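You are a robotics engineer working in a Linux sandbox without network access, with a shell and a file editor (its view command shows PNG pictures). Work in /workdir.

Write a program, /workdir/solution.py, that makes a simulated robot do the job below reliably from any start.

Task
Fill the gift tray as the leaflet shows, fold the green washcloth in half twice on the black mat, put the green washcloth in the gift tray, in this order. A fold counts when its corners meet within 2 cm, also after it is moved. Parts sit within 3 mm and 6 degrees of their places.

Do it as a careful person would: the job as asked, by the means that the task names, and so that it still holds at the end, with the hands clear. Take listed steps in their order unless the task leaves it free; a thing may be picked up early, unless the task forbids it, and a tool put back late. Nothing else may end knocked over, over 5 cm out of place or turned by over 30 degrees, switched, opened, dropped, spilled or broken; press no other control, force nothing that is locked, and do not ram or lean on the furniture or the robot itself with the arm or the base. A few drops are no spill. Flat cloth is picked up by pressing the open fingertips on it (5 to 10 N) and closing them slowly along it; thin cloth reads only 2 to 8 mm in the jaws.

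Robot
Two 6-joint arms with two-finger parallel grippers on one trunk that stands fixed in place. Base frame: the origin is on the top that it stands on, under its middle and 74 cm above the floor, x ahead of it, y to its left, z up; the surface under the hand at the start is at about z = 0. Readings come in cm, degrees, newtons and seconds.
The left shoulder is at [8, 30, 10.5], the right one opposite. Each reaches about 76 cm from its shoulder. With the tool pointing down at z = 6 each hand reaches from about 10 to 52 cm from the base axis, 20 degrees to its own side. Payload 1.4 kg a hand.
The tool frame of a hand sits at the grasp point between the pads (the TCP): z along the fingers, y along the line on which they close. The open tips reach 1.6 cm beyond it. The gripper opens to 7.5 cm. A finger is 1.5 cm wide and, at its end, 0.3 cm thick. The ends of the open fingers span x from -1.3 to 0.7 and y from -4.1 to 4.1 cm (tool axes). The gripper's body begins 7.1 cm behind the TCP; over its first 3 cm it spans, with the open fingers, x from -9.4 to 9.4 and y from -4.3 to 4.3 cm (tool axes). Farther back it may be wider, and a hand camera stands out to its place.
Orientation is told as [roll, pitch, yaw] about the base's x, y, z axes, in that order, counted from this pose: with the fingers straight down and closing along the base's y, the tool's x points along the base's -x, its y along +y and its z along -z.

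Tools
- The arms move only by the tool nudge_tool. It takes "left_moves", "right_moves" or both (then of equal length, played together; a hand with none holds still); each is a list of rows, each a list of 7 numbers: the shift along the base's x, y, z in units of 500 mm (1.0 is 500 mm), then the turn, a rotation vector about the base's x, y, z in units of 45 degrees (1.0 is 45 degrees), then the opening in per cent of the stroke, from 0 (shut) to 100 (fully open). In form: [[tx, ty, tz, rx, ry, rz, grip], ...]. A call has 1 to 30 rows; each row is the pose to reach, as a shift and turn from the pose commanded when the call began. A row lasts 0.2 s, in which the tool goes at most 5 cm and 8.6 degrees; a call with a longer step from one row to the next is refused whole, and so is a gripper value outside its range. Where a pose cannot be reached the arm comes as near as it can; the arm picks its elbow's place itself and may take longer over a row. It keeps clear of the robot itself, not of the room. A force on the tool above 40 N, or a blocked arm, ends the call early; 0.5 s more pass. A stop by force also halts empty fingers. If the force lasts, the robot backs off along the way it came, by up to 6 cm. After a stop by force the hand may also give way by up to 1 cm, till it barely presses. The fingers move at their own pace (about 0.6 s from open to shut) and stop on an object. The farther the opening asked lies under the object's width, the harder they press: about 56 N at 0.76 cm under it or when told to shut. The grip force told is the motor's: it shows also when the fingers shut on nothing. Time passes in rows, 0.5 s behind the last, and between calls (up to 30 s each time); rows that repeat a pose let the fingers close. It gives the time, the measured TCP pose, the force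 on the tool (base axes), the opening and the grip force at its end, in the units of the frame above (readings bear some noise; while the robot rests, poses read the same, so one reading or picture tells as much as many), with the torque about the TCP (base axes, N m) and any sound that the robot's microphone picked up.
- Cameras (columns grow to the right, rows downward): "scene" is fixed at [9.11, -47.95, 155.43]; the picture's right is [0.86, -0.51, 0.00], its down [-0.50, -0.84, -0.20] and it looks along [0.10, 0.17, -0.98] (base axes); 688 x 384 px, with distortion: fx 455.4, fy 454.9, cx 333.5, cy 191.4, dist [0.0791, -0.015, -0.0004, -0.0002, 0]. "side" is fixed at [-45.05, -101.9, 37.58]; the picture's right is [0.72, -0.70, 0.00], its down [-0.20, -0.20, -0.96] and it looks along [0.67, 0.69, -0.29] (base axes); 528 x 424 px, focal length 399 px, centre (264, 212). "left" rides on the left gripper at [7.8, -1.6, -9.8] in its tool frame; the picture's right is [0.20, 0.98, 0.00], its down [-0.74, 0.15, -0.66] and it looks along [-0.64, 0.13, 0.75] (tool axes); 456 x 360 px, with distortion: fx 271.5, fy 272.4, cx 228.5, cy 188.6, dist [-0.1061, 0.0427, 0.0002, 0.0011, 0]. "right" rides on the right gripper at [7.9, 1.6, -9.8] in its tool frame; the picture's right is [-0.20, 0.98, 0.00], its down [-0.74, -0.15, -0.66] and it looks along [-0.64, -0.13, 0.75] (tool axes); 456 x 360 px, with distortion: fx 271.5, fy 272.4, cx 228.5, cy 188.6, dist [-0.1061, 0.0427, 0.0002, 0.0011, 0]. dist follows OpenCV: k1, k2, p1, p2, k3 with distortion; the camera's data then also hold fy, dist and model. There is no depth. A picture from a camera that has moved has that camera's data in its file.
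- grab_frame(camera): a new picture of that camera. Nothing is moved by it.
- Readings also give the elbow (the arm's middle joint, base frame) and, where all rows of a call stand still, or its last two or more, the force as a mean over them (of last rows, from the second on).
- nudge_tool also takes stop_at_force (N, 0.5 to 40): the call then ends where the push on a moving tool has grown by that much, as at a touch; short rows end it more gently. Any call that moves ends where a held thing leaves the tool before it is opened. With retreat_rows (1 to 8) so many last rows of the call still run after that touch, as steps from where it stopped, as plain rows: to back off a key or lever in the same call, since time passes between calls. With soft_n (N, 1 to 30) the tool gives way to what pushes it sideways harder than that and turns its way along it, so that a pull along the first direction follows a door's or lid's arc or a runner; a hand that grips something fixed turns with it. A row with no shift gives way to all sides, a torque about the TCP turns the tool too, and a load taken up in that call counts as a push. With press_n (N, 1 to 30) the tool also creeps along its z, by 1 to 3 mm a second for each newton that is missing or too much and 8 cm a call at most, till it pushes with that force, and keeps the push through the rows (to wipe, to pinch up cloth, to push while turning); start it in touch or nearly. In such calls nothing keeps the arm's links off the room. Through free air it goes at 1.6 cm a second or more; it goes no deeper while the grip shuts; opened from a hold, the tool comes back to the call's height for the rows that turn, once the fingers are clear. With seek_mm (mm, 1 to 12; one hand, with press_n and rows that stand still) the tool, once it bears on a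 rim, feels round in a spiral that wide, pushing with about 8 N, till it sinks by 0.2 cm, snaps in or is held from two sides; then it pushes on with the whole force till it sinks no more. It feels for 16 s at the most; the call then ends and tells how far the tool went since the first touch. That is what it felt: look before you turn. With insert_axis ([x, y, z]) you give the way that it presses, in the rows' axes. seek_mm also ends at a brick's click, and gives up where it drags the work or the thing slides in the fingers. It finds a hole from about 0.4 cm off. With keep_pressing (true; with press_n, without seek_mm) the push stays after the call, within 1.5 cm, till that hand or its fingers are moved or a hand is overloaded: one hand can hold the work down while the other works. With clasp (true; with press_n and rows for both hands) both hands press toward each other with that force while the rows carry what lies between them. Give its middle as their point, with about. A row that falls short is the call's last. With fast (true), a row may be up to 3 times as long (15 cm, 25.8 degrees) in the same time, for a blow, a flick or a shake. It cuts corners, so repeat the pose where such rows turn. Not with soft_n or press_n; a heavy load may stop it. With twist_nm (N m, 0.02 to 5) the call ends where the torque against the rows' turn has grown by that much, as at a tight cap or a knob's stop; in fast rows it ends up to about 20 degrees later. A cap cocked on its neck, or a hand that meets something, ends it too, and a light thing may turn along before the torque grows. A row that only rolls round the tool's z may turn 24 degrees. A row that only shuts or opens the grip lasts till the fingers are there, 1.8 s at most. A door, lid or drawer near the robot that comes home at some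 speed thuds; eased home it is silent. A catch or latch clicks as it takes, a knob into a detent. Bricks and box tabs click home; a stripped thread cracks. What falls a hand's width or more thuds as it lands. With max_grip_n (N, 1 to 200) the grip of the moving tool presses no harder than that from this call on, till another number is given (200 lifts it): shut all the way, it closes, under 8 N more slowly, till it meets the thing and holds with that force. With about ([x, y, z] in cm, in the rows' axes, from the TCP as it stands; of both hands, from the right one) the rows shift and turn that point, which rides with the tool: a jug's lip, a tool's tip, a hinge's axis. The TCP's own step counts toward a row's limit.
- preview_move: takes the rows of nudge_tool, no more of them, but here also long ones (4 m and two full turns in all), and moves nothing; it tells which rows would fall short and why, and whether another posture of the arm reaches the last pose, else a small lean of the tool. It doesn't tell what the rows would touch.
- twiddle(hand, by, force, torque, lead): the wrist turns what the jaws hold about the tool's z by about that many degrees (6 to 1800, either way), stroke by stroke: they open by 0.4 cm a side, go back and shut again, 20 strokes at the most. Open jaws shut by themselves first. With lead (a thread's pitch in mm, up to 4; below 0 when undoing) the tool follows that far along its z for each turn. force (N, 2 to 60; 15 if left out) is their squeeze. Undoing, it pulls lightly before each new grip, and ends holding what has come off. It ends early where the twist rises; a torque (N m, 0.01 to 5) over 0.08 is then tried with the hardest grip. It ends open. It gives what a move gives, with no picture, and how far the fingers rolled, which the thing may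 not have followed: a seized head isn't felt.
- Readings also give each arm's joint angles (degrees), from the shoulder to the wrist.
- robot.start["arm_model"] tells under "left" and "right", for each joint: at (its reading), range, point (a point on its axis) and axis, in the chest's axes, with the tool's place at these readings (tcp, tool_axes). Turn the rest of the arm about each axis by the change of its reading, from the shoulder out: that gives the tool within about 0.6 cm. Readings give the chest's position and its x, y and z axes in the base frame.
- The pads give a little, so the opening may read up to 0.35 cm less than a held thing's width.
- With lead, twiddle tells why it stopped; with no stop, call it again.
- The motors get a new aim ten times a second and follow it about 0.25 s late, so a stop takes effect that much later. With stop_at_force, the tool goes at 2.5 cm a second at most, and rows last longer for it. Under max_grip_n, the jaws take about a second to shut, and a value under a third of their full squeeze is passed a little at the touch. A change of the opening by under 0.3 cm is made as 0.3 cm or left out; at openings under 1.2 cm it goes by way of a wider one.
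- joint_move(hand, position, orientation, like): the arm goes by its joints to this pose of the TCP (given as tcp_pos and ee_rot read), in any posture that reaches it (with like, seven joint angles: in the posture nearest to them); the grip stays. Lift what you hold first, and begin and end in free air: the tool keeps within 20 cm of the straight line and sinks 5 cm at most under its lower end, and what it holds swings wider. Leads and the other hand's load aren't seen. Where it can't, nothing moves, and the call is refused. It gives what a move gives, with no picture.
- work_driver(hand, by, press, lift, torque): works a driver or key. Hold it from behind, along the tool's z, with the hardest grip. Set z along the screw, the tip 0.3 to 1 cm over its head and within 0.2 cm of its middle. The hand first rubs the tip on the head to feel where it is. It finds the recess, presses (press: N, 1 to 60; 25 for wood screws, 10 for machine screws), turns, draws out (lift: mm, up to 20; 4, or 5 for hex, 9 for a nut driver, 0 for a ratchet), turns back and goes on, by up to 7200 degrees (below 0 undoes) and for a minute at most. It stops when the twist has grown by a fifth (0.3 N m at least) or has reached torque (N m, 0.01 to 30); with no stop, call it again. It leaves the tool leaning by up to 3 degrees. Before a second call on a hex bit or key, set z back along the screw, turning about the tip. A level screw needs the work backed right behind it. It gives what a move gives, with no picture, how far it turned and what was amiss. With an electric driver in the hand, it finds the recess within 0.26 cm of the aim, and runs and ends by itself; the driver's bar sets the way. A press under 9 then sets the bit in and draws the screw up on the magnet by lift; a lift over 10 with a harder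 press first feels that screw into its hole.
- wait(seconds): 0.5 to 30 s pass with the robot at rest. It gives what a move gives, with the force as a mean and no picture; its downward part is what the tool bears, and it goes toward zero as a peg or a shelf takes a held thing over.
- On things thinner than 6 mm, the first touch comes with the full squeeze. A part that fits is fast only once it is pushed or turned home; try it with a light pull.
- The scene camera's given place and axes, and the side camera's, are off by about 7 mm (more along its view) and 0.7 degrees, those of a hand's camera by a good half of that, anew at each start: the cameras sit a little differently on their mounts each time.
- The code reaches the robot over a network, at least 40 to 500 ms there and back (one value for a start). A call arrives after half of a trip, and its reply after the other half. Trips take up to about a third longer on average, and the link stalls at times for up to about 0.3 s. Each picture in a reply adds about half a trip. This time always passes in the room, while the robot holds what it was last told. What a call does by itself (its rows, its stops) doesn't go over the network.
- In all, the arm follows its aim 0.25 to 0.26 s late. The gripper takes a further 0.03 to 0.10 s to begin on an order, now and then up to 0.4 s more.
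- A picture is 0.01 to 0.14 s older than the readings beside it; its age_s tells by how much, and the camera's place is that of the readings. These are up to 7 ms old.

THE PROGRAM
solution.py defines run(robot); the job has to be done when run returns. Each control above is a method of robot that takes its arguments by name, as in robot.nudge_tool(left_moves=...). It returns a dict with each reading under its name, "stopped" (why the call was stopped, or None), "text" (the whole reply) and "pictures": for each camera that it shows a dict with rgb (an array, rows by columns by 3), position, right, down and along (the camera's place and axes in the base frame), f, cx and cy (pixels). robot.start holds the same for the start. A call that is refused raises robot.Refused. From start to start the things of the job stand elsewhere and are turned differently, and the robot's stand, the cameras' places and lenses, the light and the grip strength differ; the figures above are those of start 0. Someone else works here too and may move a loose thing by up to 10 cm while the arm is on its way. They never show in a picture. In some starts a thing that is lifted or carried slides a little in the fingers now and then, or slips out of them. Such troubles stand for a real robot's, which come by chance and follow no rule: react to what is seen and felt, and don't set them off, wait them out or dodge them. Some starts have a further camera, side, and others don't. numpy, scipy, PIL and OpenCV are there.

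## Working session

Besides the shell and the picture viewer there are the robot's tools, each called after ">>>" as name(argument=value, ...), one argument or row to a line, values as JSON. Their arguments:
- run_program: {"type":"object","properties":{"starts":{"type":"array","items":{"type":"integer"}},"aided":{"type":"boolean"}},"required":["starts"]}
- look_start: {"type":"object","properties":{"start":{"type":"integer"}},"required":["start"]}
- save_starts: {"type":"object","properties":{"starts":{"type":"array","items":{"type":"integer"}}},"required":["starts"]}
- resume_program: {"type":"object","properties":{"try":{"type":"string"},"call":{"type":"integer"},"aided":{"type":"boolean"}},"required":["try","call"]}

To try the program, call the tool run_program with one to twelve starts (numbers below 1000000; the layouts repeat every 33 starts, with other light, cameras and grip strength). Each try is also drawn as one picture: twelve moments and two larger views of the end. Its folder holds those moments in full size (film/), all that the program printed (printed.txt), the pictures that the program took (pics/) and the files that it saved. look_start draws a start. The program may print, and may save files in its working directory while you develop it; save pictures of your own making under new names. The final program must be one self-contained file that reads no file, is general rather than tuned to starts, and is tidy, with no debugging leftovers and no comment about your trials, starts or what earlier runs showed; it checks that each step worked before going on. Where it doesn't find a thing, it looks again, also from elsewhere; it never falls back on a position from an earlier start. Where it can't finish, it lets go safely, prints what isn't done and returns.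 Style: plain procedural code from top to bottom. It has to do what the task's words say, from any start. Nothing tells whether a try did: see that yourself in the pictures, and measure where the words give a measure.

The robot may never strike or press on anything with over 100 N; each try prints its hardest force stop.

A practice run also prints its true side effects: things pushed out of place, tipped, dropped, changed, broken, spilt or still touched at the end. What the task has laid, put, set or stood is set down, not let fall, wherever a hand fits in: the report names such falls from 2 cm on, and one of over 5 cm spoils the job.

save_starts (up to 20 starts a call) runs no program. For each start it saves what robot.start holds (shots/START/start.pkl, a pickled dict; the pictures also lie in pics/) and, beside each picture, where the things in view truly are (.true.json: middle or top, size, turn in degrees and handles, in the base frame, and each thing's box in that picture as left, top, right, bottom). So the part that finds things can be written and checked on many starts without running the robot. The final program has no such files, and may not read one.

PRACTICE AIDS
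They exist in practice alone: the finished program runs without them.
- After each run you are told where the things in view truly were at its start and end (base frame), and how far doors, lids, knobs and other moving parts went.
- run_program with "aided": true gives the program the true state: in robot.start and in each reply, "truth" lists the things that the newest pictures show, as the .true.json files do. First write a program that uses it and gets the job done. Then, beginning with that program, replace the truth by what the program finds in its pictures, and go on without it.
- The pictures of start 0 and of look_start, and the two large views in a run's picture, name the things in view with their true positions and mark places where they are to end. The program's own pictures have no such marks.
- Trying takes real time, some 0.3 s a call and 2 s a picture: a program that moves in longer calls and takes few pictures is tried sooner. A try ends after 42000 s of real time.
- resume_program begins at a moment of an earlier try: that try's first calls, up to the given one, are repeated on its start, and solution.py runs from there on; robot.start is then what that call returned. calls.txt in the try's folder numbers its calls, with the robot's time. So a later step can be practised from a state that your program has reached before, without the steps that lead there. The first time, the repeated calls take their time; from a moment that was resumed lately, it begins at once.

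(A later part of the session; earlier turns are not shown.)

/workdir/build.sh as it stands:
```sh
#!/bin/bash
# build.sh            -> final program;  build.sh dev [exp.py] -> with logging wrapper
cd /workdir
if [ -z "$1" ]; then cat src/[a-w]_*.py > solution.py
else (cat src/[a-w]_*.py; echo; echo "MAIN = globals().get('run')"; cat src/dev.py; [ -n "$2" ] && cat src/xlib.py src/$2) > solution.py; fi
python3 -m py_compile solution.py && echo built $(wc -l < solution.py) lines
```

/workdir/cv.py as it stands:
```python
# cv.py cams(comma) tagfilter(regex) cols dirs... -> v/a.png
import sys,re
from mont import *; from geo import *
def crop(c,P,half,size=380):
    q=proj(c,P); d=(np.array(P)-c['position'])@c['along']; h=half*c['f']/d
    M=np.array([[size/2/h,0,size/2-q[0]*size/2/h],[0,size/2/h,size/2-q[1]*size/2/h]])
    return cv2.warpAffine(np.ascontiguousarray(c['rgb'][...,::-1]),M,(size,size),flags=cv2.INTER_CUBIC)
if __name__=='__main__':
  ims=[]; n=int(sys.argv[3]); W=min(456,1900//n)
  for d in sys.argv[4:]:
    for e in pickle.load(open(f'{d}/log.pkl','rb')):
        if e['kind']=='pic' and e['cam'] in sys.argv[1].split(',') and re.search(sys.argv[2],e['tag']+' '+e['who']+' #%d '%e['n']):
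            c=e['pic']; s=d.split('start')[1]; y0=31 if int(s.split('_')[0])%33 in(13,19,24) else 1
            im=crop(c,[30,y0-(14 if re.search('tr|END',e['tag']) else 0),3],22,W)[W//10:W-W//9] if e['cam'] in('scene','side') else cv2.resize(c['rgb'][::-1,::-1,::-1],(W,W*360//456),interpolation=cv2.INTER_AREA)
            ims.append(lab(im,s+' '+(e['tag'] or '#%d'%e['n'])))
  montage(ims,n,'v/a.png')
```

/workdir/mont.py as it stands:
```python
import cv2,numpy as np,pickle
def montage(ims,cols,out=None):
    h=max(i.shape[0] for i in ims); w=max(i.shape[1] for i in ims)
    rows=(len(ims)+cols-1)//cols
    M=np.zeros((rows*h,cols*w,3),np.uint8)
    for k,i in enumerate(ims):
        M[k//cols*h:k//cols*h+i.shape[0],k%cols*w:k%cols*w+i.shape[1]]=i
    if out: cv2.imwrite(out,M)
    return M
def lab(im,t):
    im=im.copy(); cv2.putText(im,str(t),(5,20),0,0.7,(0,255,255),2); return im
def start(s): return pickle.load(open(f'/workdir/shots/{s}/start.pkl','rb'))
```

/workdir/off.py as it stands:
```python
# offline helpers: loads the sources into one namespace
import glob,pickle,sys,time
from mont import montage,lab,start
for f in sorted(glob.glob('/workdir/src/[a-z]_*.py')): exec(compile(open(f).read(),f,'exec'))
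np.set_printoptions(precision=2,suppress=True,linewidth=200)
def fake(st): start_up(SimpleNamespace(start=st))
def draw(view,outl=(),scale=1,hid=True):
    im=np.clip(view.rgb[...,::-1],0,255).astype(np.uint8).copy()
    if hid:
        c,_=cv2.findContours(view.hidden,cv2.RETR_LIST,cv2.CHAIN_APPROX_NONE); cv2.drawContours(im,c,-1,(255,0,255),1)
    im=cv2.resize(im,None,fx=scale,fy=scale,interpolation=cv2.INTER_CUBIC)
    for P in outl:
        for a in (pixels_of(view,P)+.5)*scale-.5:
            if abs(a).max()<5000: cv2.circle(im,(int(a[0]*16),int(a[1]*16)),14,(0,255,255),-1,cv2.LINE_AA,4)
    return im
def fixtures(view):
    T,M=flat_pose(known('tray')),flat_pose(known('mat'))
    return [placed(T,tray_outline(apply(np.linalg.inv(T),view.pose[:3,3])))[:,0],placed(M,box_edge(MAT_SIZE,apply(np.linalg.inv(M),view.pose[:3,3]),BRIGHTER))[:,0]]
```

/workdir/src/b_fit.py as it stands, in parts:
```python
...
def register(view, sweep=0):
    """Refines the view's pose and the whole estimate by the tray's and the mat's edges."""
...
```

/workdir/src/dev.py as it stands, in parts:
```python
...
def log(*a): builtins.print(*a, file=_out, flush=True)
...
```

>>> run_program(
  starts=[0,1,2,4,5,6,7,8],
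  aided=true,
)

```text
start 0: the program ran to its end; ended at 96 s after 69 calls; force stops 0; side effects: none; picture: runs/007_start0/film.png
truly, at the start (base frame, cm): votive glass middle [7.7, -47.7, 1.8], turned 134.0 degrees; pink votive candle middle [33.8, -69.8, 3.4], turned -14.0 degrees; votive glass middle [26.7, -51.7, 1.8], turned -12.0 degrees; cream votive candle middle [0.6, -60.6, 3.4], turned -79.0 degrees; votive glass middle [47.1, -71.1, 1.8], turned 94.0 degrees; purple votive candle middle [42.2, -52.3, 3.4], turned -54.0 degrees; votive glass middle [55.6, -55.0, 1.8], turned 164.0 degrees; blue votive candle middle [17.2, -70.5, 3.4], turned 107.0 degrees; green washcloth middle [29.9, 1.4, 0.6], its own corners [[14.9, 15.6, 0.6], [15.6, -12.5, 0.6], [44.0, -12.3, 0.6], [43.3, 15.8, 0.6]], 100% lying open; black mat top [29.8, 1.5, 0.3], turned -90.0 degrees; gift tray top [28.8, -28.4, 0.6], turned -90.0 degrees; probe thermometer middle [9.4, -80.0, 0.9], turned 0.0 degrees; jar lid middle [12.2, -88.8, 8.4], turned -150.0 degrees; candle jar middle [12.2, -88.8, 4.5], turned -150.0 degrees; gift tray middle [28.8, -32.0, 1.4], turned -90.0 degrees; copper tray middle [9.5, -89.5, 0.7], turned -88.0 degrees
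truly, at the end (base frame, cm): votive glass middle [7.7, -47.7, 1.8], turned 134.0 degrees; pink votive candle middle [33.8, -69.8, 3.4], turned -14.0 degrees; votive glass middle [26.7, -51.7, 1.8], turned -12.0 degrees; cream votive candle middle [0.6, -60.6, 3.4], turned -79.0 degrees; votive glass middle [47.1, -71.1, 1.8], turned 94.0 degrees; purple votive candle middle [42.2, -52.3, 3.4], turned -54.0 degrees; votive glass middle [55.6, -55.0, 1.8], turned 164.0 degrees; blue votive candle middle [17.2, -70.5, 3.4], turned 107.0 degrees; green washcloth middle [32.0, -21.1, 2.3], its own corners [[20.5, -29.1, 1.7], [16.8, -17.2, 3.1], [43.3, -12.0, 0.6], [42.9, -22.0, 3.8]], 52% lying open; black mat top [29.8, 1.5, 0.3], turned -90.0 degrees; gift tray top [28.8, -28.4, 0.6], turned -90.0 degrees; gift tray middle [28.8, -32.0, 1.4], turned -90.0 degrees; leaflet middle [56.3, -24.7, 13.3], turned -91.0 degrees; candle lid middle [72.8, -39.0, 8.2], turned 110.0 degrees; finished candle middle [72.8, -39.0, 4.3], turned 110.0 degrees

start 1: the program ran to its end; ended at 110 s after 68 calls; force stops 0; side effects: none; picture: runs/007_start1/film.png
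truly, at the start (base frame, cm): votive glass middle [18.6, -61.1, 1.8], turned -178.0 degrees; pink votive candle middle [31.1, -53.9, 3.4], turned 78.0 degrees; votive glass middle [23.5, -53.9, 1.8], turned -2.0 degrees; cream votive candle middle [37.6, -67.9, 3.4], turned 59.0 degrees; votive glass middle [4.7, -63.2, 1.8], turned 134.0 degrees; purple votive candle middle [21.5, -70.1, 3.4], turned 135.0 degrees; votive glass middle [49.9, -67.6, 1.8], turned 126.0 degrees; blue votive candle middle [44.4, -54.1, 3.4], turned 150.0 degrees; green washcloth middle [29.9, 1.4, 0.6], its own corners [[14.9, 15.6, 0.6], [15.6, -12.5, 0.6], [44.0, -12.3, 0.6], [43.3, 15.8, 0.6]], 100% lying open; black mat top [29.8, 1.5, 0.3], turned -90.0 degrees; gift tray top [28.8, -28.4, 0.6], turned -90.0 degrees; probe thermometer middle [9.4, -80.0, 0.9], turned 0.0 degrees; jar lid middle [12.2, -88.8, 8.4], turned -150.0 degrees; candle jar middle [12.2, -88.8, 4.5], turned -150.0 degrees; copper tray middle [9.5, -89.5, 0.7], turned -88.0 degrees; plastic beaker middle [4.9, -90.0, 3.5], turned -58.0 degrees
truly, at the end (base frame, cm): votive glass middle [18.6, -61.1, 1.8], turned -178.0 degrees; pink votive candle middle [26.1, -62.2, 3.4], turned 83.0 degrees; votive glass middle [23.5, -53.9, 1.8], turned -2.0 degrees; cream votive candle middle [37.6, -67.9, 3.4], turned 59.0 degrees; votive glass middle [4.7, -63.2, 1.8], turned 134.0 degrees; purple votive candle middle [21.5, -70.1, 3.4], turned 135.0 degrees; votive glass middle [49.9, -67.6, 1.8], turned 126.0 degrees; blue votive candle middle [44.4, -54.1, 3.4], turned 150.0 degrees; green washcloth middle [28.5, -30.1, 2.0], its own corners [[24.6, -38.0, 4.8], [18.7, -24.9, 0.9], [22.3, -37.8, 1.3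], [23.5, -38.0, 0.9]], 35% lying open; black mat top [29.8, 1.5, 0.3], turned -90.0 degrees; gift tray top [28.8, -28.4, 0.6], turned -90.0 degrees; gift tray middle [28.8, -32.0, 1.4], turned -90.0 degrees; leaflet middle [56.7, -25.0, 13.3], turned -90.0 degrees

start 2: the program ran to its end; ended at 98 s after 69 calls; force stops 0; side effects: none; picture: runs/007_start2/film.png
truly, at the start (base frame, cm): votive glass middle [9.1, -58.2, 1.8], turned 98.0 degrees; pink votive candle middle [1.6, -66.6, 3.4], turned 9.0 degrees; votive glass middle [25.5, -62.6, 1.8], turned -44.0 degrees; cream votive candle middle [17.4, -52.9, 3.4], turned 138.0 degrees; votive glass middle [48.6, -56.4, 1.8], turned -52.0 degrees; purple votive candle middle [42.6, -66.8, 3.4], turned -61.0 degrees; votive glass middle [38.4, -51.4, 1.8], turned 173.0 degrees; blue votive candle middle [29.7, -54.4, 3.4], turned 44.0 degrees; green washcloth middle [29.9, 1.4, 0.6], its own corners [[14.9, 15.6, 0.6], [15.6, -12.5, 0.6], [44.0, -12.3, 0.6], [43.3, 15.8, 0.6]], 100% lying open; black mat top [29.8, 1.5, 0.3], turned -90.0 degrees; gift tray top [28.8, -28.4, 0.6], turned -90.0 degrees; probe thermometer middle [9.4, -80.0, 0.9], turned 0.0 degrees; jar lid middle [12.2, -88.8, 8.4], turned -150.0 degrees; candle jar middle [12.2, -88.8, 4.5], turned -150.0 degrees; copper tray middle [9.5, -89.5, 0.7], turned -88.0 degrees; plastic beaker middle [4.9, -90.0, 3.5], turned -58.0 degrees
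truly, at the end (base frame, cm): votive glass middle [9.1, -58.2, 1.8], turned 98.0 degrees; pink votive candle middle [1.6, -66.6, 3.4], turned 9.0 degrees; votive glass middle [25.5, -62.6, 1.8], turned -44.0 degrees; cream votive candle middle [17.4, -52.9, 3.4], turned 138.0 degrees; votive glass middle [48.6, -56.4, 1.8], turned -52.0 degrees; purple votive candle middle [42.6, -66.8, 3.4], turned -61.0 degrees; votive glass middle [38.4, -51.4, 1.8], turned 173.0 degrees; blue votive candle middle [29.7, -54.4, 3.4], turned 44.0 degrees; green washcloth middle [31.2, -27.6, 2.1], its own corners [[22.5, -37.9, 3.7], [23.2, -35.4, 0.9], [43.8, -20.3, 2.8], [25.2, -22.0, 0.9]], 39% lying open; black mat top [29.8, 1.5, 0.3], turned -90.0 degrees; gift tray top [28.8, -28.4, 0.6], turned -90.0 degrees; gift tray middle [28.8, -32.0, 1.4], turned -90.0 degrees; leaflet middle [56.7, -25.0, 13.3], turned -90.0 degrees; candle lid middle [72.8, -39.0, 8.2], turned 110.0 degrees

start 4: the program ran to its end; ended at 119 s after 68 calls; force stops 0; side effects: none; picture: runs/007_start4/film.png
truly, at the start (base frame, cm): votive glass middle [38.4, -58.1, 1.8], turned 178.0 degrees; pink votive candle middle [18.3, -58.5, 3.4], turned -116.0 degrees; votive glass middle [27.6, -54.5, 1.8], turned 91.0 degrees; cream votive candle middle [10.5, -67.3, 3.4], turned 68.0 degrees; votive glass middle [32.3, -68.3, 1.8], turned -134.0 degrees; purple votive candle middle [0.5, -45.8, 3.4], turned 48.0 degrees; votive glass middle [49.9, -64.0, 1.8], turned 133.0 degrees; blue votive candle middle [46.8, -55.6, 3.4], turned -12.0 degrees; green washcloth middle [29.9, 1.4, 0.6], its own corners [[14.9, 15.6, 0.6], [15.6, -12.5, 0.6], [44.0, -12.3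, 0.6], [43.3, 15.8, 0.6]], 100% lying open; black mat top [29.8, 1.5, 0.3], turned -90.0 degrees; gift tray top [28.8, -28.4, 0.6], turned -90.0 degrees; probe thermometer middle [9.4, -80.0, 0.9], turned 0.0 degrees; jar lid middle [12.2, -88.8, 8.4], turned -150.0 degrees; candle jar middle [12.2, -88.8, 4.5], turned -150.0 degrees; gift tray middle [28.8, -32.0, 1.4], turned -90.0 degrees; copper tray middle [9.5, -89.5, 0.7], turned -88.0 degrees
truly, at the end (base frame, cm): votive glass middle [38.4, -58.1, 1.8], turned 178.0 degrees; pink votive candle middle [18.3, -58.5, 3.4], turned -116.0 degrees; votive glass middle [27.6, -54.5, 1.8], turned 91.0 degrees; cream votive candle middle [10.5, -67.3, 3.4], turned 68.0 degrees; votive glass middle [32.3, -68.3, 1.8], turned -134.0 degrees; purple votive candle middle [0.5, -45.8, 3.4], turned 48.0 degrees; votive glass middle [49.9, -64.0, 1.8], turned 133.0 degrees; blue votive candle middle [46.8, -55.6, 3.4], turned -12.0 degrees; green washcloth middle [23.7, -20.3, 2.5], its own corners [[14.6, -24.8, 4.8], [15.9, -12.5, 0.6], [13.4, -16.0, 0.3], [26.6, -37.5, 0.9]], 44% lying open; black mat top [29.8, 1.5, 0.3], turned -90.0 degrees; gift tray top [28.8, -28.4, 0.6], turned -90.0 degrees; gift tray middle [28.8, -32.0, 1.4], turned -90.0 degrees; leaflet middle [56.7, -25.0, 13.3], turned -90.0 degrees; candle lid middle [72.8, -39.0, 8.2], turned 110.0 degrees; finished candle middle [72.8, -39.0, 4.3], turned 110.0 degrees

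start 5: the program ran to its end; ended at 107 s after 69 calls; force stops 0; side effects: none; picture: runs/007_start5/film.png
truly, at the start (base frame, cm): votive glass middle [11.6, -52.6, 1.8], turned 13.0 degrees; pink votive candle middle [46.2, -62.8, 3.4], turned 101.0 degrees; votive glass middle [7.1, -68.6, 1.8], turned 125.0 degrees; cream votive candle middle [4.0, -57.5, 3.4], turned -178.0 degrees; votive glass middle [36.8, -61.2, 1.8], turned -93.0 degrees; purple votive candle middle [43.3, -51.9, 3.4], turned -59.0 degrees; votive glass middle [28.4, -51.6, 1.8], turned -54.0 degrees; blue votive candle middle [36.7, -68.7, 3.4], turned -7.0 degrees; green washcloth middle [29.9, 1.4, 0.6], its own corners [[14.9, 15.6, 0.6], [15.6, -12.5, 0.6], [44.0, -12.3, 0.6], [43.3, 15.8, 0.6]], 100% lying open; black mat top [29.8, 1.5, 0.3], turned -90.0 degrees; gift tray top [28.8, -28.4, 0.6], turned -90.0 degrees; probe thermometer middle [9.4, -80.0, 0.9], turned 0.0 degrees; jar lid middle [12.2, -88.8, 8.4], turned -150.0 degrees; candle jar middle [12.2, -88.8, 4.5], turned -150.0 degrees; copper tray middle [9.5, -89.5, 0.7], turned -88.0 degrees; plastic beaker middle [4.9, -90.0, 3.5], turned -58.0 degrees
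truly, at the end (base frame, cm): votive glass middle [11.6, -52.6, 1.8], turned 13.0 degrees; pink votive candle middle [46.2, -62.8, 3.4], turned 101.0 degrees; votive glass middle [7.1, -68.6, 1.8], turned 125.0 degrees; cream votive candle middle [4.0, -57.5, 3.4], turned -178.0 degrees; votive glass middle [36.8, -61.2, 1.8], turned -93.0 degrees; purple votive candle middle [43.3, -51.9, 3.4], turned -59.0 degrees; votive glass middle [28.4, -51.6, 1.8], turned -54.0 degrees; blue votive candle middle [36.7, -68.7, 3.4], turned -7.0 degrees; green washcloth middle [30.3, -29.3, 2.3], its own corners [[25.9, -37.1, 1.8], [23.4, -20.5, 0.9], [22.0, -32.1, 1.4], [22.2, -30.7, 0.9]], 34% lying open; black mat top [29.8, 1.5, 0.3], turned -90.0 degrees; gift tray top [28.8, -28.4, 0.6], turned -90.0 degrees; gift tray middle [28.8, -32.0, 1.4], turned -90.0 degrees; leaflet middle [56.7, -25.0, 13.3], turned -90.0 degrees

start 6: the program ran to its end; ended at 113 s after 71 calls; force stops 0; side effects: none; picture: runs/007_start6/film.png
truly, at the start (base frame, cm): votive glass middle [4.0, -52.3, 1.8], turned -139.0 degrees; pink votive candle middle [17.9, -57.4, 3.4], turned 171.0 degrees; votive glass middle [14.0, -69.7, 1.8], turned -167.0 degrees; cream votive candle middle [30.6, -65.8, 3.4], turned -22.0 degrees; votive glass middle [45.8, -52.8, 1.8], turned 134.0 degrees; purple votive candle middle [41.5, -61.1, 3.4], turned -179.0 degrees; votive glass middle [59.2, -58.8, 1.8], turned 82.0 degrees; blue votive candle middle [33.8, -53.7, 3.4], turned 147.0 degrees; green washcloth middle [29.9, 1.4, 0.6], its own corners [[14.9, 15.6, 0.6], [15.6, -12.5, 0.6], [44.0, -12.3, 0.6], [43.3, 15.8, 0.6]], 100% lying open; black mat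 top [29.8, 1.5, 0.3], turned -90.0 degrees; gift tray top [28.8, -28.4, 0.6], turned -90.0 degrees; probe thermometer middle [9.4, -80.0, 0.9], turned 0.0 degrees; jar lid middle [12.2, -88.8, 8.4], turned -150.0 degrees; candle jar middle [12.2, -88.8, 4.5], turned -150.0 degrees; copper tray middle [9.5, -89.5, 0.7], turned -88.0 degrees; plastic beaker middle [4.9, -90.0, 3.5], turned -58.0 degrees
truly, at the end (base frame, cm): votive glass middle [4.0, -52.3, 1.8], turned -139.0 degrees; pink votive candle middle [17.9, -57.4, 3.4], turned 171.0 degrees; votive glass middle [14.0, -69.7, 1.8], turned -167.0 degrees; cream votive candle middle [30.6, -65.8, 3.4], turned -22.0 degrees; votive glass middle [45.8, -52.8, 1.8], turned 134.0 degrees; purple votive candle middle [41.5, -61.1, 3.4], turned -179.0 degrees; votive glass middle [59.2, -58.8, 1.8], turned 82.0 degrees; blue votive candle middle [33.8, -53.7, 3.4], turned 147.0 degrees; green washcloth middle [30.9, -26.4, 2.0], its own corners [[37.6, -37.5, 1.0], [20.9, -21.4, 0.9], [37.1, -11.5, 0.6], [39.8, -31.4, 1.0]], 47% lying open; black mat top [29.8, 1.5, 0.3], turned -90.0 degrees; gift tray top [28.8, -28.4, 0.6], turned -90.0 degrees; gift tray middle [28.8, -32.0, 1.4], turned -90.0 degrees; leaflet middle [56.4, -25.6, 13.3], turned -91.0 degrees; candle lid middle [72.8, -39.0, 8.2], turned 110.0 degrees

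start 7: the program ran to its end; ended at 103 s after 67 calls; force stops 0; side effects: none; picture: runs/007_start7/film.png
truly, at the start (base frame, cm): votive glass middle [7.6, -49.4, 1.8], turned 15.0 degrees; pink votive candle middle [24.3, -59.5, 3.4], turned -118.0 degrees; votive glass middle [12.1, -61.0, 1.8], turned 4.0 degrees; cream votive candle middle [12.7, -69.1, 3.4], turned -143.0 degrees; votive glass middle [36.8, -55.9, 1.8], turned 22.0 degrees; purple votive candle middle [45.4, -64.7, 3.4], turned 74.0 degrees; votive glass middle [44.8, -55.3, 1.8], turned 179.0 degrees; blue votive candle middle [32.1, -69.5, 3.4], turned -28.0 degrees; green washcloth middle [29.9, 1.4, 0.6], its own corners [[14.9, 15.6, 0.6], [15.6, -12.5, 0.6], [44.0, -12.3, 0.6], [43.3, 15.8, 0.6]], 100% lying open; black mat top [29.8, 1.5, 0.3], turned -90.0 degrees; gift tray top [28.8, -28.4, 0.6], turned -90.0 degrees; probe thermometer middle [9.4, -80.0, 0.9], turned 0.0 degrees; jar lid middle [12.2, -88.8, 8.4], turned -150.0 degrees; candle jar middle [12.2, -88.8, 4.5], turned -150.0 degrees; copper tray middle [9.5, -89.5, 0.7], turned -88.0 degrees; plastic beaker middle [4.9, -90.0, 3.5], turned -58.0 degrees
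truly, at the end (base frame, cm): votive glass middle [7.6, -49.4, 1.8], turned 15.0 degrees; pink votive candle middle [19.2, -56.1, 3.4], turned -111.0 degrees; votive glass middle [12.1, -61.0, 1.8], turned 4.0 degrees; cream votive candle middle [12.7, -69.1, 3.4], turned -143.0 degrees; votive glass middle [36.8, -55.9, 1.8], turned 22.0 degrees; purple votive candle middle [45.4, -64.7, 3.4], turned 74.0 degrees; votive glass middle [44.8, -55.3, 1.8], turned 179.0 degrees; blue votive candle middle [32.1, -69.5, 3.4], turned -28.0 degrees; green washcloth middle [28.6, -21.7, 1.8], its own corners [[22.6, -3.0, 0.6], [27.7, -17.2, 3.0], [33.7, -38.1, 0.9], [44.8, -18.3, 1.0]], 74% lying open; black mat top [29.8, 1.5, 0.3], turned -90.0 degrees; gift tray top [28.8, -28.4, 0.6], turned -90.0 degrees; gift tray middle [28.8, -32.0, 1.4], turned -90.0 degrees; leaflet middle [56.7, -25.0, 13.3], turned -90.0 degrees

start 8: the program ran to its end; ended at 118 s after 68 calls; force stops 0; side effects: none; picture: runs/007_start8/film.png
truly, at the start (base frame, cm): votive glass middle [23.3, -69.3, 1.8], turned -24.0 degrees; pink votive candle middle [9.8, -55.6, 3.4], turned 87.0 degrees; votive glass middle [25.9, -51.5, 1.8], turned 64.0 degrees; cream votive candle middle [0.4, -43.3, 3.4], turned 121.0 degrees; votive glass middle [1.1, -61.5, 1.8], turned 84.0 degrees; purple votive candle middle [34.1, -51.8, 3.4], turned 17.0 degrees; votive glass middle [48.1, -71.1, 1.8], turned 167.0 degrees; blue votive candle middle [41.9, -56.6, 3.4], turned -45.0 degrees; green washcloth middle [29.9, 1.4, 0.6], its own corners [[14.9, 15.6, 0.6], [15.6, -12.5, 0.6], [44.0, -12.3, 0.6], [43.3, 15.8, 0.6]], 100% lying open; black mat top [29.8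, 1.5, 0.3], turned -90.0 degrees; gift tray top [28.8, -28.4, 0.6], turned -90.0 degrees; probe thermometer middle [9.4, -80.0, 0.9], turned 0.0 degrees; jar lid middle [12.2, -88.8, 8.4], turned -150.0 degrees; candle jar middle [12.2, -88.8, 4.5], turned -150.0 degrees; gift tray middle [28.8, -32.0, 1.4], turned -90.0 degrees; copper tray middle [9.5, -89.5, 0.7], turned -88.0 degrees
truly, at the end (base frame, cm): votive glass middle [23.3, -69.3, 1.8], turned -24.0 degrees; pink votive candle middle [9.8, -55.6, 3.4], turned 87.0 degrees; votive glass middle [25.9, -51.5, 1.8], turned 64.0 degrees; cream votive candle middle [0.4, -43.3, 3.4], turned 121.0 degrees; votive glass middle [1.1, -61.5, 1.8], turned 84.0 degrees; purple votive candle middle [34.1, -51.8, 3.4], turned 17.0 degrees; votive glass middle [48.1, -71.1, 1.8], turned 167.0 degrees; blue votive candle middle [41.9, -56.6, 3.4], turned -45.0 degrees; green washcloth middle [33.7, -21.7, 2.5], its own corners [[44.2, -22.7, 2.3], [43.9, -16.4, 0.3], [42.0, -15.1, 2.1], [31.8, -36.0, 0.9]], 39% lying open; black mat top [29.8, 1.5, 0.3], turned -90.0 degrees; gift tray top [28.8, -28.4, 0.6], turned -90.0 degrees; gift tray middle [28.8, -32.0, 1.4], turned -90.0 degrees; leaflet middle [56.7, -25.0, 13.3], turned -90.0 degrees; candle lid middle [72.8, -39.0, 8.2], turned 110.0 degrees
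```

```bash
cd /workdir; for d in runs/007_start*; do echo $d; grep -E "CLOTH (F1|F2|END)|Error|pinched|touch|aim" $d/out.txt | sed 's/outline.*//; s/array//g'; done; python3 cv.py left,right 'F1|F2|END' 6 runs/007_start*
```

```text
runs/007_start0
aim [41.39 13.7   1.95] [ 42.03 -10.4    1.95]
touch [41.41 13.77  2.29] [ 42.24 -10.36   2.16]
pinched (([41.57, 13.48,  2.23]), 0.74) (([ 42.52, -10.16,   2.04]), 0.0)
CLOTH F1 [[15.2, 15.7, 0.6], [15.6, -12.5, 0.6], [43.5, -12.3, 0.6], [43.2, 15.5, 0.6]] top 0.9 open 1.0 f1 28.0 27.9 all 39.8 
aim [21.43 14.68  2.29]
touch [21.55 14.55  2.21]
pinched (([21.76, 13.14,  2.18]), 0.36)
CLOTH F2 [[16.3, -14.1, 0.7], [15.7, -11.1, 0.6], [43.3, -12.0, 0.6], [33.2, 4.8, 0.6]] top 3.5 open 0.54 f1 25.4 27.6 all 27.6 
aim [21.31 -5.43  2.58]
touch [21.33 -5.5   2.49]
pinched (([21.35, -5.31,  2.77]), 0.87)
CLOTH END [[20.5, -29.1, 1.7], [16.8, -17.2, 3.1], [43.3, -12.0, 0.6], [42.9, -22.0, 3.8]] top 4.7 open 0.52 f1 23.6 27.1 all 28.5 
runs/007_start1
aim [42.77 14.91  1.93] [ 43.34 -12.06   1.93]
touch [42.71 14.73  2.1 ] [ 43.43 -11.78   2.35]
pinched (([41.53, 14.6 ,  2.04]), 0.35) (([ 42.57, -11.41,   2.36]), 0.35)
CLOTH F1 [[15.3, 15.5, 0.6], [17.2, -12.5, 0.6], [14.1, -12.5, 0.6], [13.5, 15.0, 1.5]] top 2.3 open 0.57 f1 2.1 3.1 all 28.1 
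aim [20.83 14.05  2.29]
touch [20.79 14.    2.39]
pinched (([20.98, 12.1 ,  2.27]), 0.69)
CLOTH F2 [[16.3, -13.3, 1.6], [16.5, -10.1, 0.6], [13.3, -9.3, 0.4], [14.7, -14.8, 0.6]] top 3.4 open 0.32 f1 2.4 3.3 all 5.7 
aim [ 20.71 -11.11   2.58]
touch [ 20.62 -11.02   2.96]
pinched (([20.78, -9.42,  3.04]), 0.78)
CLOTH END [[24.6, -38.0, 4.8], [18.7, -24.9, 0.9], [22.3, -37.8, 1.3], [23.5, -38.0, 0.9]] top 4.8 open 0.35 f1 4.1 13.4 all 14.9 
runs/007_start2
aim [41.21 15.17  1.93] [ 41.98 -11.79   1.93]
touch [41.23 14.95  2.11] [ 41.91 -11.56   2.23]
pinched (([41.91, 14.35,  2.04]), 0.0) (([ 42.68, -10.83,   2.16]), 0.0)
CLOTH F1 [[15.1, 15.6, 0.6], [15.9, -12.6, 0.6], [43.1, -12.2, 0.6], [43.0, 15.6, 0.6]] top 1.8 open 1.0 f1 27.9 27.2 all 39.5 
aim [21.87 15.09  2.22]
touch [21.83 14.98  2.2 ]
pinched (([22.53, 14.66,  2.19]), 0.34)
CLOTH F2 [[17.4, -7.8, 2.7], [15.8, -12.3, 0.6], [43.7, -11.9, 0.6], [29.8, 5.0, 0.6]] top 4.2 open 0.51 f1 17.9 27.9 all 27.9 
aim [21.62 -9.51  2.58]
touch [21.66 -9.59  2.61]
pinched (([ 21.73, -10.37,   2.51]), 0.9)
CLOTH END [[22.5, -37.9, 3.7], [23.2, -35.4, 0.9], [43.8, -20.3, 2.8], [25.2, -22.0, 0.9]] top 5.9 open 0.39 f1 16.4 25.6 all 27.6 
runs/007_start4
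aim [41.31 15.16  1.95] [ 42.02 -11.65   1.95]
touch [41.32 14.96  2.05] [ 42.15 -11.51   2.02]
pinched (([40.31, 13.99,  1.95]), 0.52) (([ 41.49, -10.68,   1.88]), 0.41)
CLOTH F1 [[15.2, 15.6, 0.6], [15.9, -12.5, 0.6], [12.5, -12.6, 0.4], [11.2, 14.4, 1.0]] top 2.4 open 0.6 f1 4.2 3.4 all 28.3 
aim [17.37 14.58  2.29]
touch [17.33 14.56  2.72]
pinched (([17.32, 14.74,  2.73]), 0.43)
CLOTH F2 [[10.2, 3.8, 0.4], [15.9, -12.5, 0.6], [12.1, -12.2, 0.3], [13.8, -15.8, 1.2]] top 4.4 open 0.37 f1 19.9 3.8 all 19.9 
aim [ 17.37 -11.14   2.58]
touch [ 17.32 -11.04   2.65]
pinched (([ 18.02, -10.83,   2.55]), 0.56)
CLOTH END [[14.6, -24.8, 4.8], [15.9, -12.5, 0.6], [13.4, -16.0, 0.3], [26.6, -37.5, 0.9]] top 6.1 open 0.44 f1 17.9 4.3 all 27.2 
runs/007_start5
aim [42.2  15.11  1.95] [ 43.12 -10.98   1.95]
touch [42.27 15.15  2.21] [ 43.57 -10.83   2.11]
pinched (([42.33, 13.68,  2.13]), 0.5) (([43.64, -9.45,  1.99]), 0.47)
CLOTH F1 [[15.1, 15.6, 0.6], [15.9, -12.5, 0.6], [11.2, -11.9, 1.3], [10.1, 14.7, 1.1]] top 2.3 open 0.6 f1 5.1 4.8 all 28.1 
aim [17.22 14.25  2.29]
touch [17.24 14.05  2.44]
pinched (([17.36, 12.46,  2.31]), 0.76)
CLOTH F2 [[15.4, -13.3, 2.8], [15.1, -10.9, 0.6], [10.2, -10.2, 0.3], [10.5, -14.8, 0.3]] top 4.6 open 0.34 f1 5.7 5.0 all 6.5 
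aim [17.1  -5.36  2.58]
touch [16.99 -5.36  2.95]
pinched (([17.15, -4.99,  3.1 ]), 1.21)
CLOTH END [[25.9, -37.1, 1.8], [23.4, -20.5, 0.9], [22.0, -32.1, 1.4], [22.2, -30.7, 0.9]] top 5.0 open 0.34 f1 7.4 11.7 all 16.8 
runs/007_start6
aim [18.21 14.67  1.95] [ 18.94 -10.94   1.95]
touch [18.12 14.64  2.25] [ 18.93 -10.92   2.18]
pinched (([18.44, 14.58,  2.3 ]), 0.32) (([ 19.09, -10.62,   2.15]), 0.0)
CLOTH F1 [[44.3, 15.9, 3.5], [23.3, -0.2, 0.6], [43.3, -12.0, 0.6], [43.1, 15.8, 0.6]] top 3.5 open 0.57 f1 3.1 23.2 all 28.1 
aim [39.19 15.53  2.22]
touch [39.13 15.32  2.39]
pinched (([38.7 , 15.2 ,  2.37]), 0.45)
CLOTH F2 [[43.7, -16.9, 0.3], [23.9, -0.5, 1.8], [43.3, -12.0, 0.6], [47.3, -4.2, 0.3]] top 5.1 open 0.35 f1 13.2 22.6 all 25.8 
aim [ 38.94 -10.57   2.58]
touch [ 38.8  -10.18   3.77]
pinched (([39.15, -8.26,  3.98]), 0.78)
CLOTH END [[37.6, -37.5, 1.0], [20.9, -21.4, 0.9], [37.1, -11.5, 0.6], [39.8, -31.4, 1.0]] top 4.7 open 0.47 f1 6.5 19.0 all 26.0 
runs/007_start7
aim [16.44 13.79  1.95] [ 16.96 -10.32   1.95]
touch [16.22 13.87  2.19] [ 17.1  -10.4    2.21]
pinched (([16.1 , 14.09,  2.13]), 0.0) (([ 17.23, -10.19,   2.18]), 0.0)
CLOTH F1 [[15.1, 15.7, 0.6], [15.8, -12.4, 0.6], [43.9, -12.3, 0.6], [43.3, 15.8, 0.6]] top 0.7 open 1.0 f1 28.2 28.1 all 40.2 
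aim [37.54 14.32  2.22]
touch [37.56 14.34  2.42]
pinched (([37.76, 15.07,  2.24]), 0.0)
CLOTH F2 [[16.4, 16.0, 0.6], [15.7, -12.3, 0.6], [43.9, -12.3, 0.6], [43.2, 15.9, 0.6]] top 1.6 open 1.0 f1 26.8 28.2 all 39.5 
aim [37.3  -9.28  2.58]
touch [37.47 -9.26  2.22]
pinched (([37.63, -9.41,  2.15]), 0.73)
CLOTH END [[22.6, -3.0, 0.6], [27.7, -17.2, 3.0], [33.7, -38.1, 0.9], [44.8, -18.3, 1.0]] top 4.0 open 0.74 f1 27.0 21.8 all 36.8 
runs/007_start8
aim [15.56 15.1   1.93] [ 16.24 -11.86   1.93]
touch [15.58 15.11  2.18] [ 16.32 -11.64   2.17]
pinched (([16.98, 14.91,  2.12]), 0.4) (([ 17.62, -11.47,   2.13]), 0.34)
CLOTH F1 [[44.5, 15.6, 1.6], [45.5, -12.0, 0.7], [42.8, -12.2, 0.6], [41.3, 15.8, 0.6]] top 2.2 open 0.53 f1 3.4 2.7 all 28.1 
aim [37.51 14.98  2.22]
touch [37.66 15.02  2.52]
pinched (([37.76, 13.95,  2.45]), 0.37)
CLOTH F2 [[45.0, -13.7, 0.6], [45.4, -11.5, 0.6], [42.8, -11.7, 0.6], [42.1, -12.1, 3.6]] top 3.8 open 0.28 f1 4.5 2.6 all 4.5 
aim [ 37.96 -11.03   2.58]
touch [ 38.17 -10.8    3.06]
pinched (([ 38.78, -10.67,   2.81]), 0.37)
CLOTH END [[44.2, -22.7, 2.3], [43.9, -16.4, 0.3], [42.0, -15.1, 2.1], [31.8, -36.0, 0.9]] top 5.0 open 0.39 f1 18.2 2.9 all 23.3 
```

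View /workdir/v/a.png

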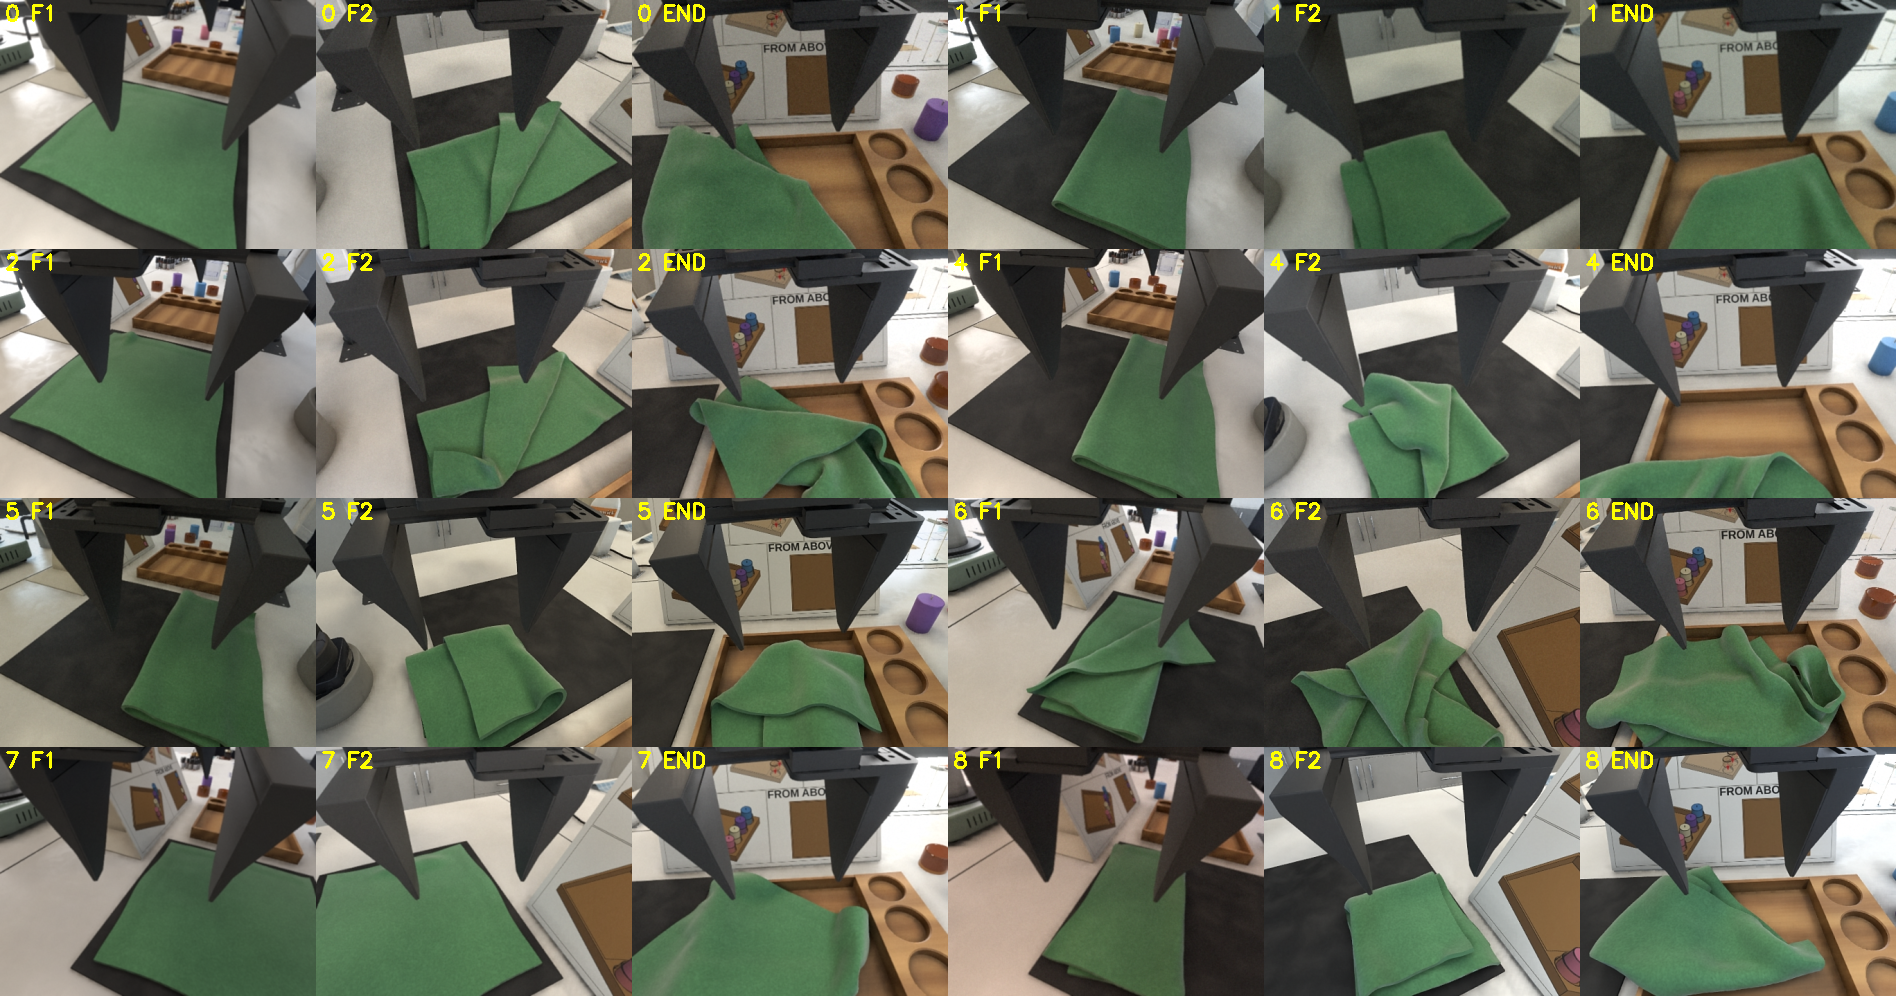

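```bash
cd /workdir
python3 cv.py left,side 'f1 pinch|f1 land|f2|tr mid' 6 runs/007_start1 runs/007_start8 runs/007_start5; grep -E "CLOTH f" runs/007_start[18]/out.txt | sed 's/outline.*//; s/.*CLOTH//'; grep -v -E "pic|CLOTH" runs/007_start8/out.txt | sed -n 4,16p | cut -c1-330
```

```text
 f1 pinch [[15.3, 15.5, 0.6], [17.1, -12.6, 0.6], [42.3, -11.1, 1.5], [41.0, 15.3, 0.5]] top 1.6 open 0.99 f1 25.7 25.3 all 37.9 
 f1 mid [[15.3, 15.5, 0.6], [17.1, -12.6, 0.6], [29.9, -11.5, 7.2], [29.4, 14.9, 6.5]] top 7.6 open 0.65 f1 15.3 14.4 all 31.4 
 f1 land [[15.3, 15.5, 0.6], [17.1, -12.6, 0.5], [17.1, -11.3, 2.2], [16.2, 15.0, 1.2]] top 2.3 open 0.47 f1 1.2 2.1 all 28.2 
 f2 pinch [[16.8, 15.0, 1.7], [17.2, -12.5, 0.6], [14.1, -12.3, 0.6], [14.6, 14.5, 3.3]] top 3.4 open 0.53 f1 2.8 3.1 all 27.5 
 f2 mid [[16.6, 6.0, 8.6], [16.5, -10.1, 0.6], [13.4, -9.3, 0.5], [14.5, 2.1, 10.9]] top 10.9 open 0.35 f1 5.0 3.2 all 18.0 
 f2 land [[16.9, -7.9, 3.2], [16.5, -10.1, 0.6], [13.3, -9.4, 0.5], [15.3, -12.5, 5.7]] top 6.0 open 0.27 f1 5.5 3.3 all 6.4 
 f1 pinch [[17.6, 15.5, 0.6], [18.3, -12.3, 0.6], [44.0, -12.3, 0.6], [42.8, 15.8, 0.6]] top 1.8 open 1.0 f1 25.2 25.7 all 38.3 
 f1 mid [[28.1, 15.6, 7.6], [28.9, -12.1, 7.4], [42.8, -12.2, 0.6], [41.4, 15.9, 0.6]] top 8.7 open 0.66 f1 15.0 15.5 all 32.2 
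 f1 land [[41.7, 15.5, 1.1], [42.7, -12.1, 1.4], [42.8, -12.2, 0.6], [41.4, 15.9, 0.5]] top 2.7 open 0.49 f1 0.8 0.8 all 28.1 
 f2 pinch [[44.5, 15.5, 1.9], [45.4, -11.8, 0.8], [42.8, -12.1, 0.6], [40.3, 15.5, 0.6]] top 2.4 open 0.52 f1 4.4 2.6 all 27.8 
 f2 mid [[44.8, -0.1, 7.3], [45.3, -11.5, 0.8], [42.8, -11.7, 0.6], [39.5, 5.7, 7.0]] top 8.6 open 0.39 f1 7.9 2.5 all 19.2 
 f2 land [[45.2, -13.1, 3.2], [45.3, -11.5, 0.7], [42.8, -11.7, 0.6], [39.1, -8.5, 3.1]] top 5.8 open 0.26 f1 7.6 2.5 all 7.6 
#11 t=17.4 18r 12s  | l [15.96, 14.85, 4.19] [0.7, -18.5, -89.0] F[1.5, 0.0, 3.7] g4.0 | r [16.38, -11.25, 4.21] [-1.9, -19.5, 90.5] F[0.9, 0.6, 0.0] g4.0  
#14 t=18.9 1r 5s  | l [16.16, 14.9, 2.56] [-0.1, -17.8, -89.1] F[-1.4, -1.0, 4.4] g4.0 | r [16.66, -10.81, 2.94] [-2.1, -19.5, 91.5] F[0.6, 0.3, 1.3] g4.0  
aim [15.56 15.1   1.93] [ 16.24 -11.86   1.93]
#15 t=20.8 6r 23s {'press_n': 7} | l [16.08, 14.84, 2.42] [-0.2, -17.7, -89.1] F[-2.2, 3.2, 8.5] g3.97 | r [16.65, -10.75, 2.68] [-2.1, -19.4, 91.4] F[-0.7, -2.0, 9.3] g3.97  
touch [15.58 15.11  2.18] [ 16.32 -11.64   2.17]
#16 t=29.8 14r 74s {'press_n': 7} | l [17.48, 14.64, 2.36] [3.8, -17.4, -90.0] F[1.4, 2.8, 11.4] g0.4 | r [17.95, -10.59, 2.67] [-5.7, -19.1, 91.8] F[-0.3, -3.7, 11.1] g0.34  
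pinched (array([16.98, 14.91,  2.12]), 0.4) (array([ 17.62, -11.47,   2.13]), 0.34)
#19 t=32.4 8r 17s  | l [28.39, 15.04, 9.26] [-3.2, -18.1, -89.1] F[-7.8, 1.2, -3.2] g0.37 | r [29.12, -10.97, 9.24] [0.5, -19.0, 91.3] F[-6.5, -2.8, -2.9] g0.34  
#22 t=35.1 8r 16s  | l [41.83, 14.99, 2.72] [-1.0, -17.4, -89.0] F[-5.0, 0.0, 0.9] g0.37 | r [42.9, -10.96, 3.21] [-1.4, -18.2, 91.4] F[-8.4, -3.8, -1.7] g0.34  
#25 t=51.3 4r 124s  | l [42.25, 14.9, 2.68] [-0.5, -17.5, -89.1] F[-2.3, -0.3, 0.1] g2.54 | r [42.96, -11.05, 3.2] [-1.4, -18.1, 91.2] F[-1.2, -0.6, -0.1] g2.54  
#26 t=52.7 4r 11s  | l [42.01, 15.25, 10.02] [-1.6, -17.1, -88.8] F[-6.9, 0.8, -3.9] g2.54 | r [43.07, -11.09, 10.57] [-0.7, -17.9, 90.8] F[6.6, 2.6, 0.5] g2.54  
#27 t=54.6 6r 6s  | l [38.86, 13.85, 13.98] [0.3, -12.2, -79.7] F[0.2, 0.0, -0.7] g7.5 | r [37.92, -21.83, 14.63] [-2.5, -12.6, 71.5] F[2.4, 0.2, 2.0] g7.5  
#30 t=58.2 13r 6s  | r [30.41, -36.38, 13.12] [-1.2, -6.2, 0.7] F[1.4, 1.6, 1.4] g7.5  
```

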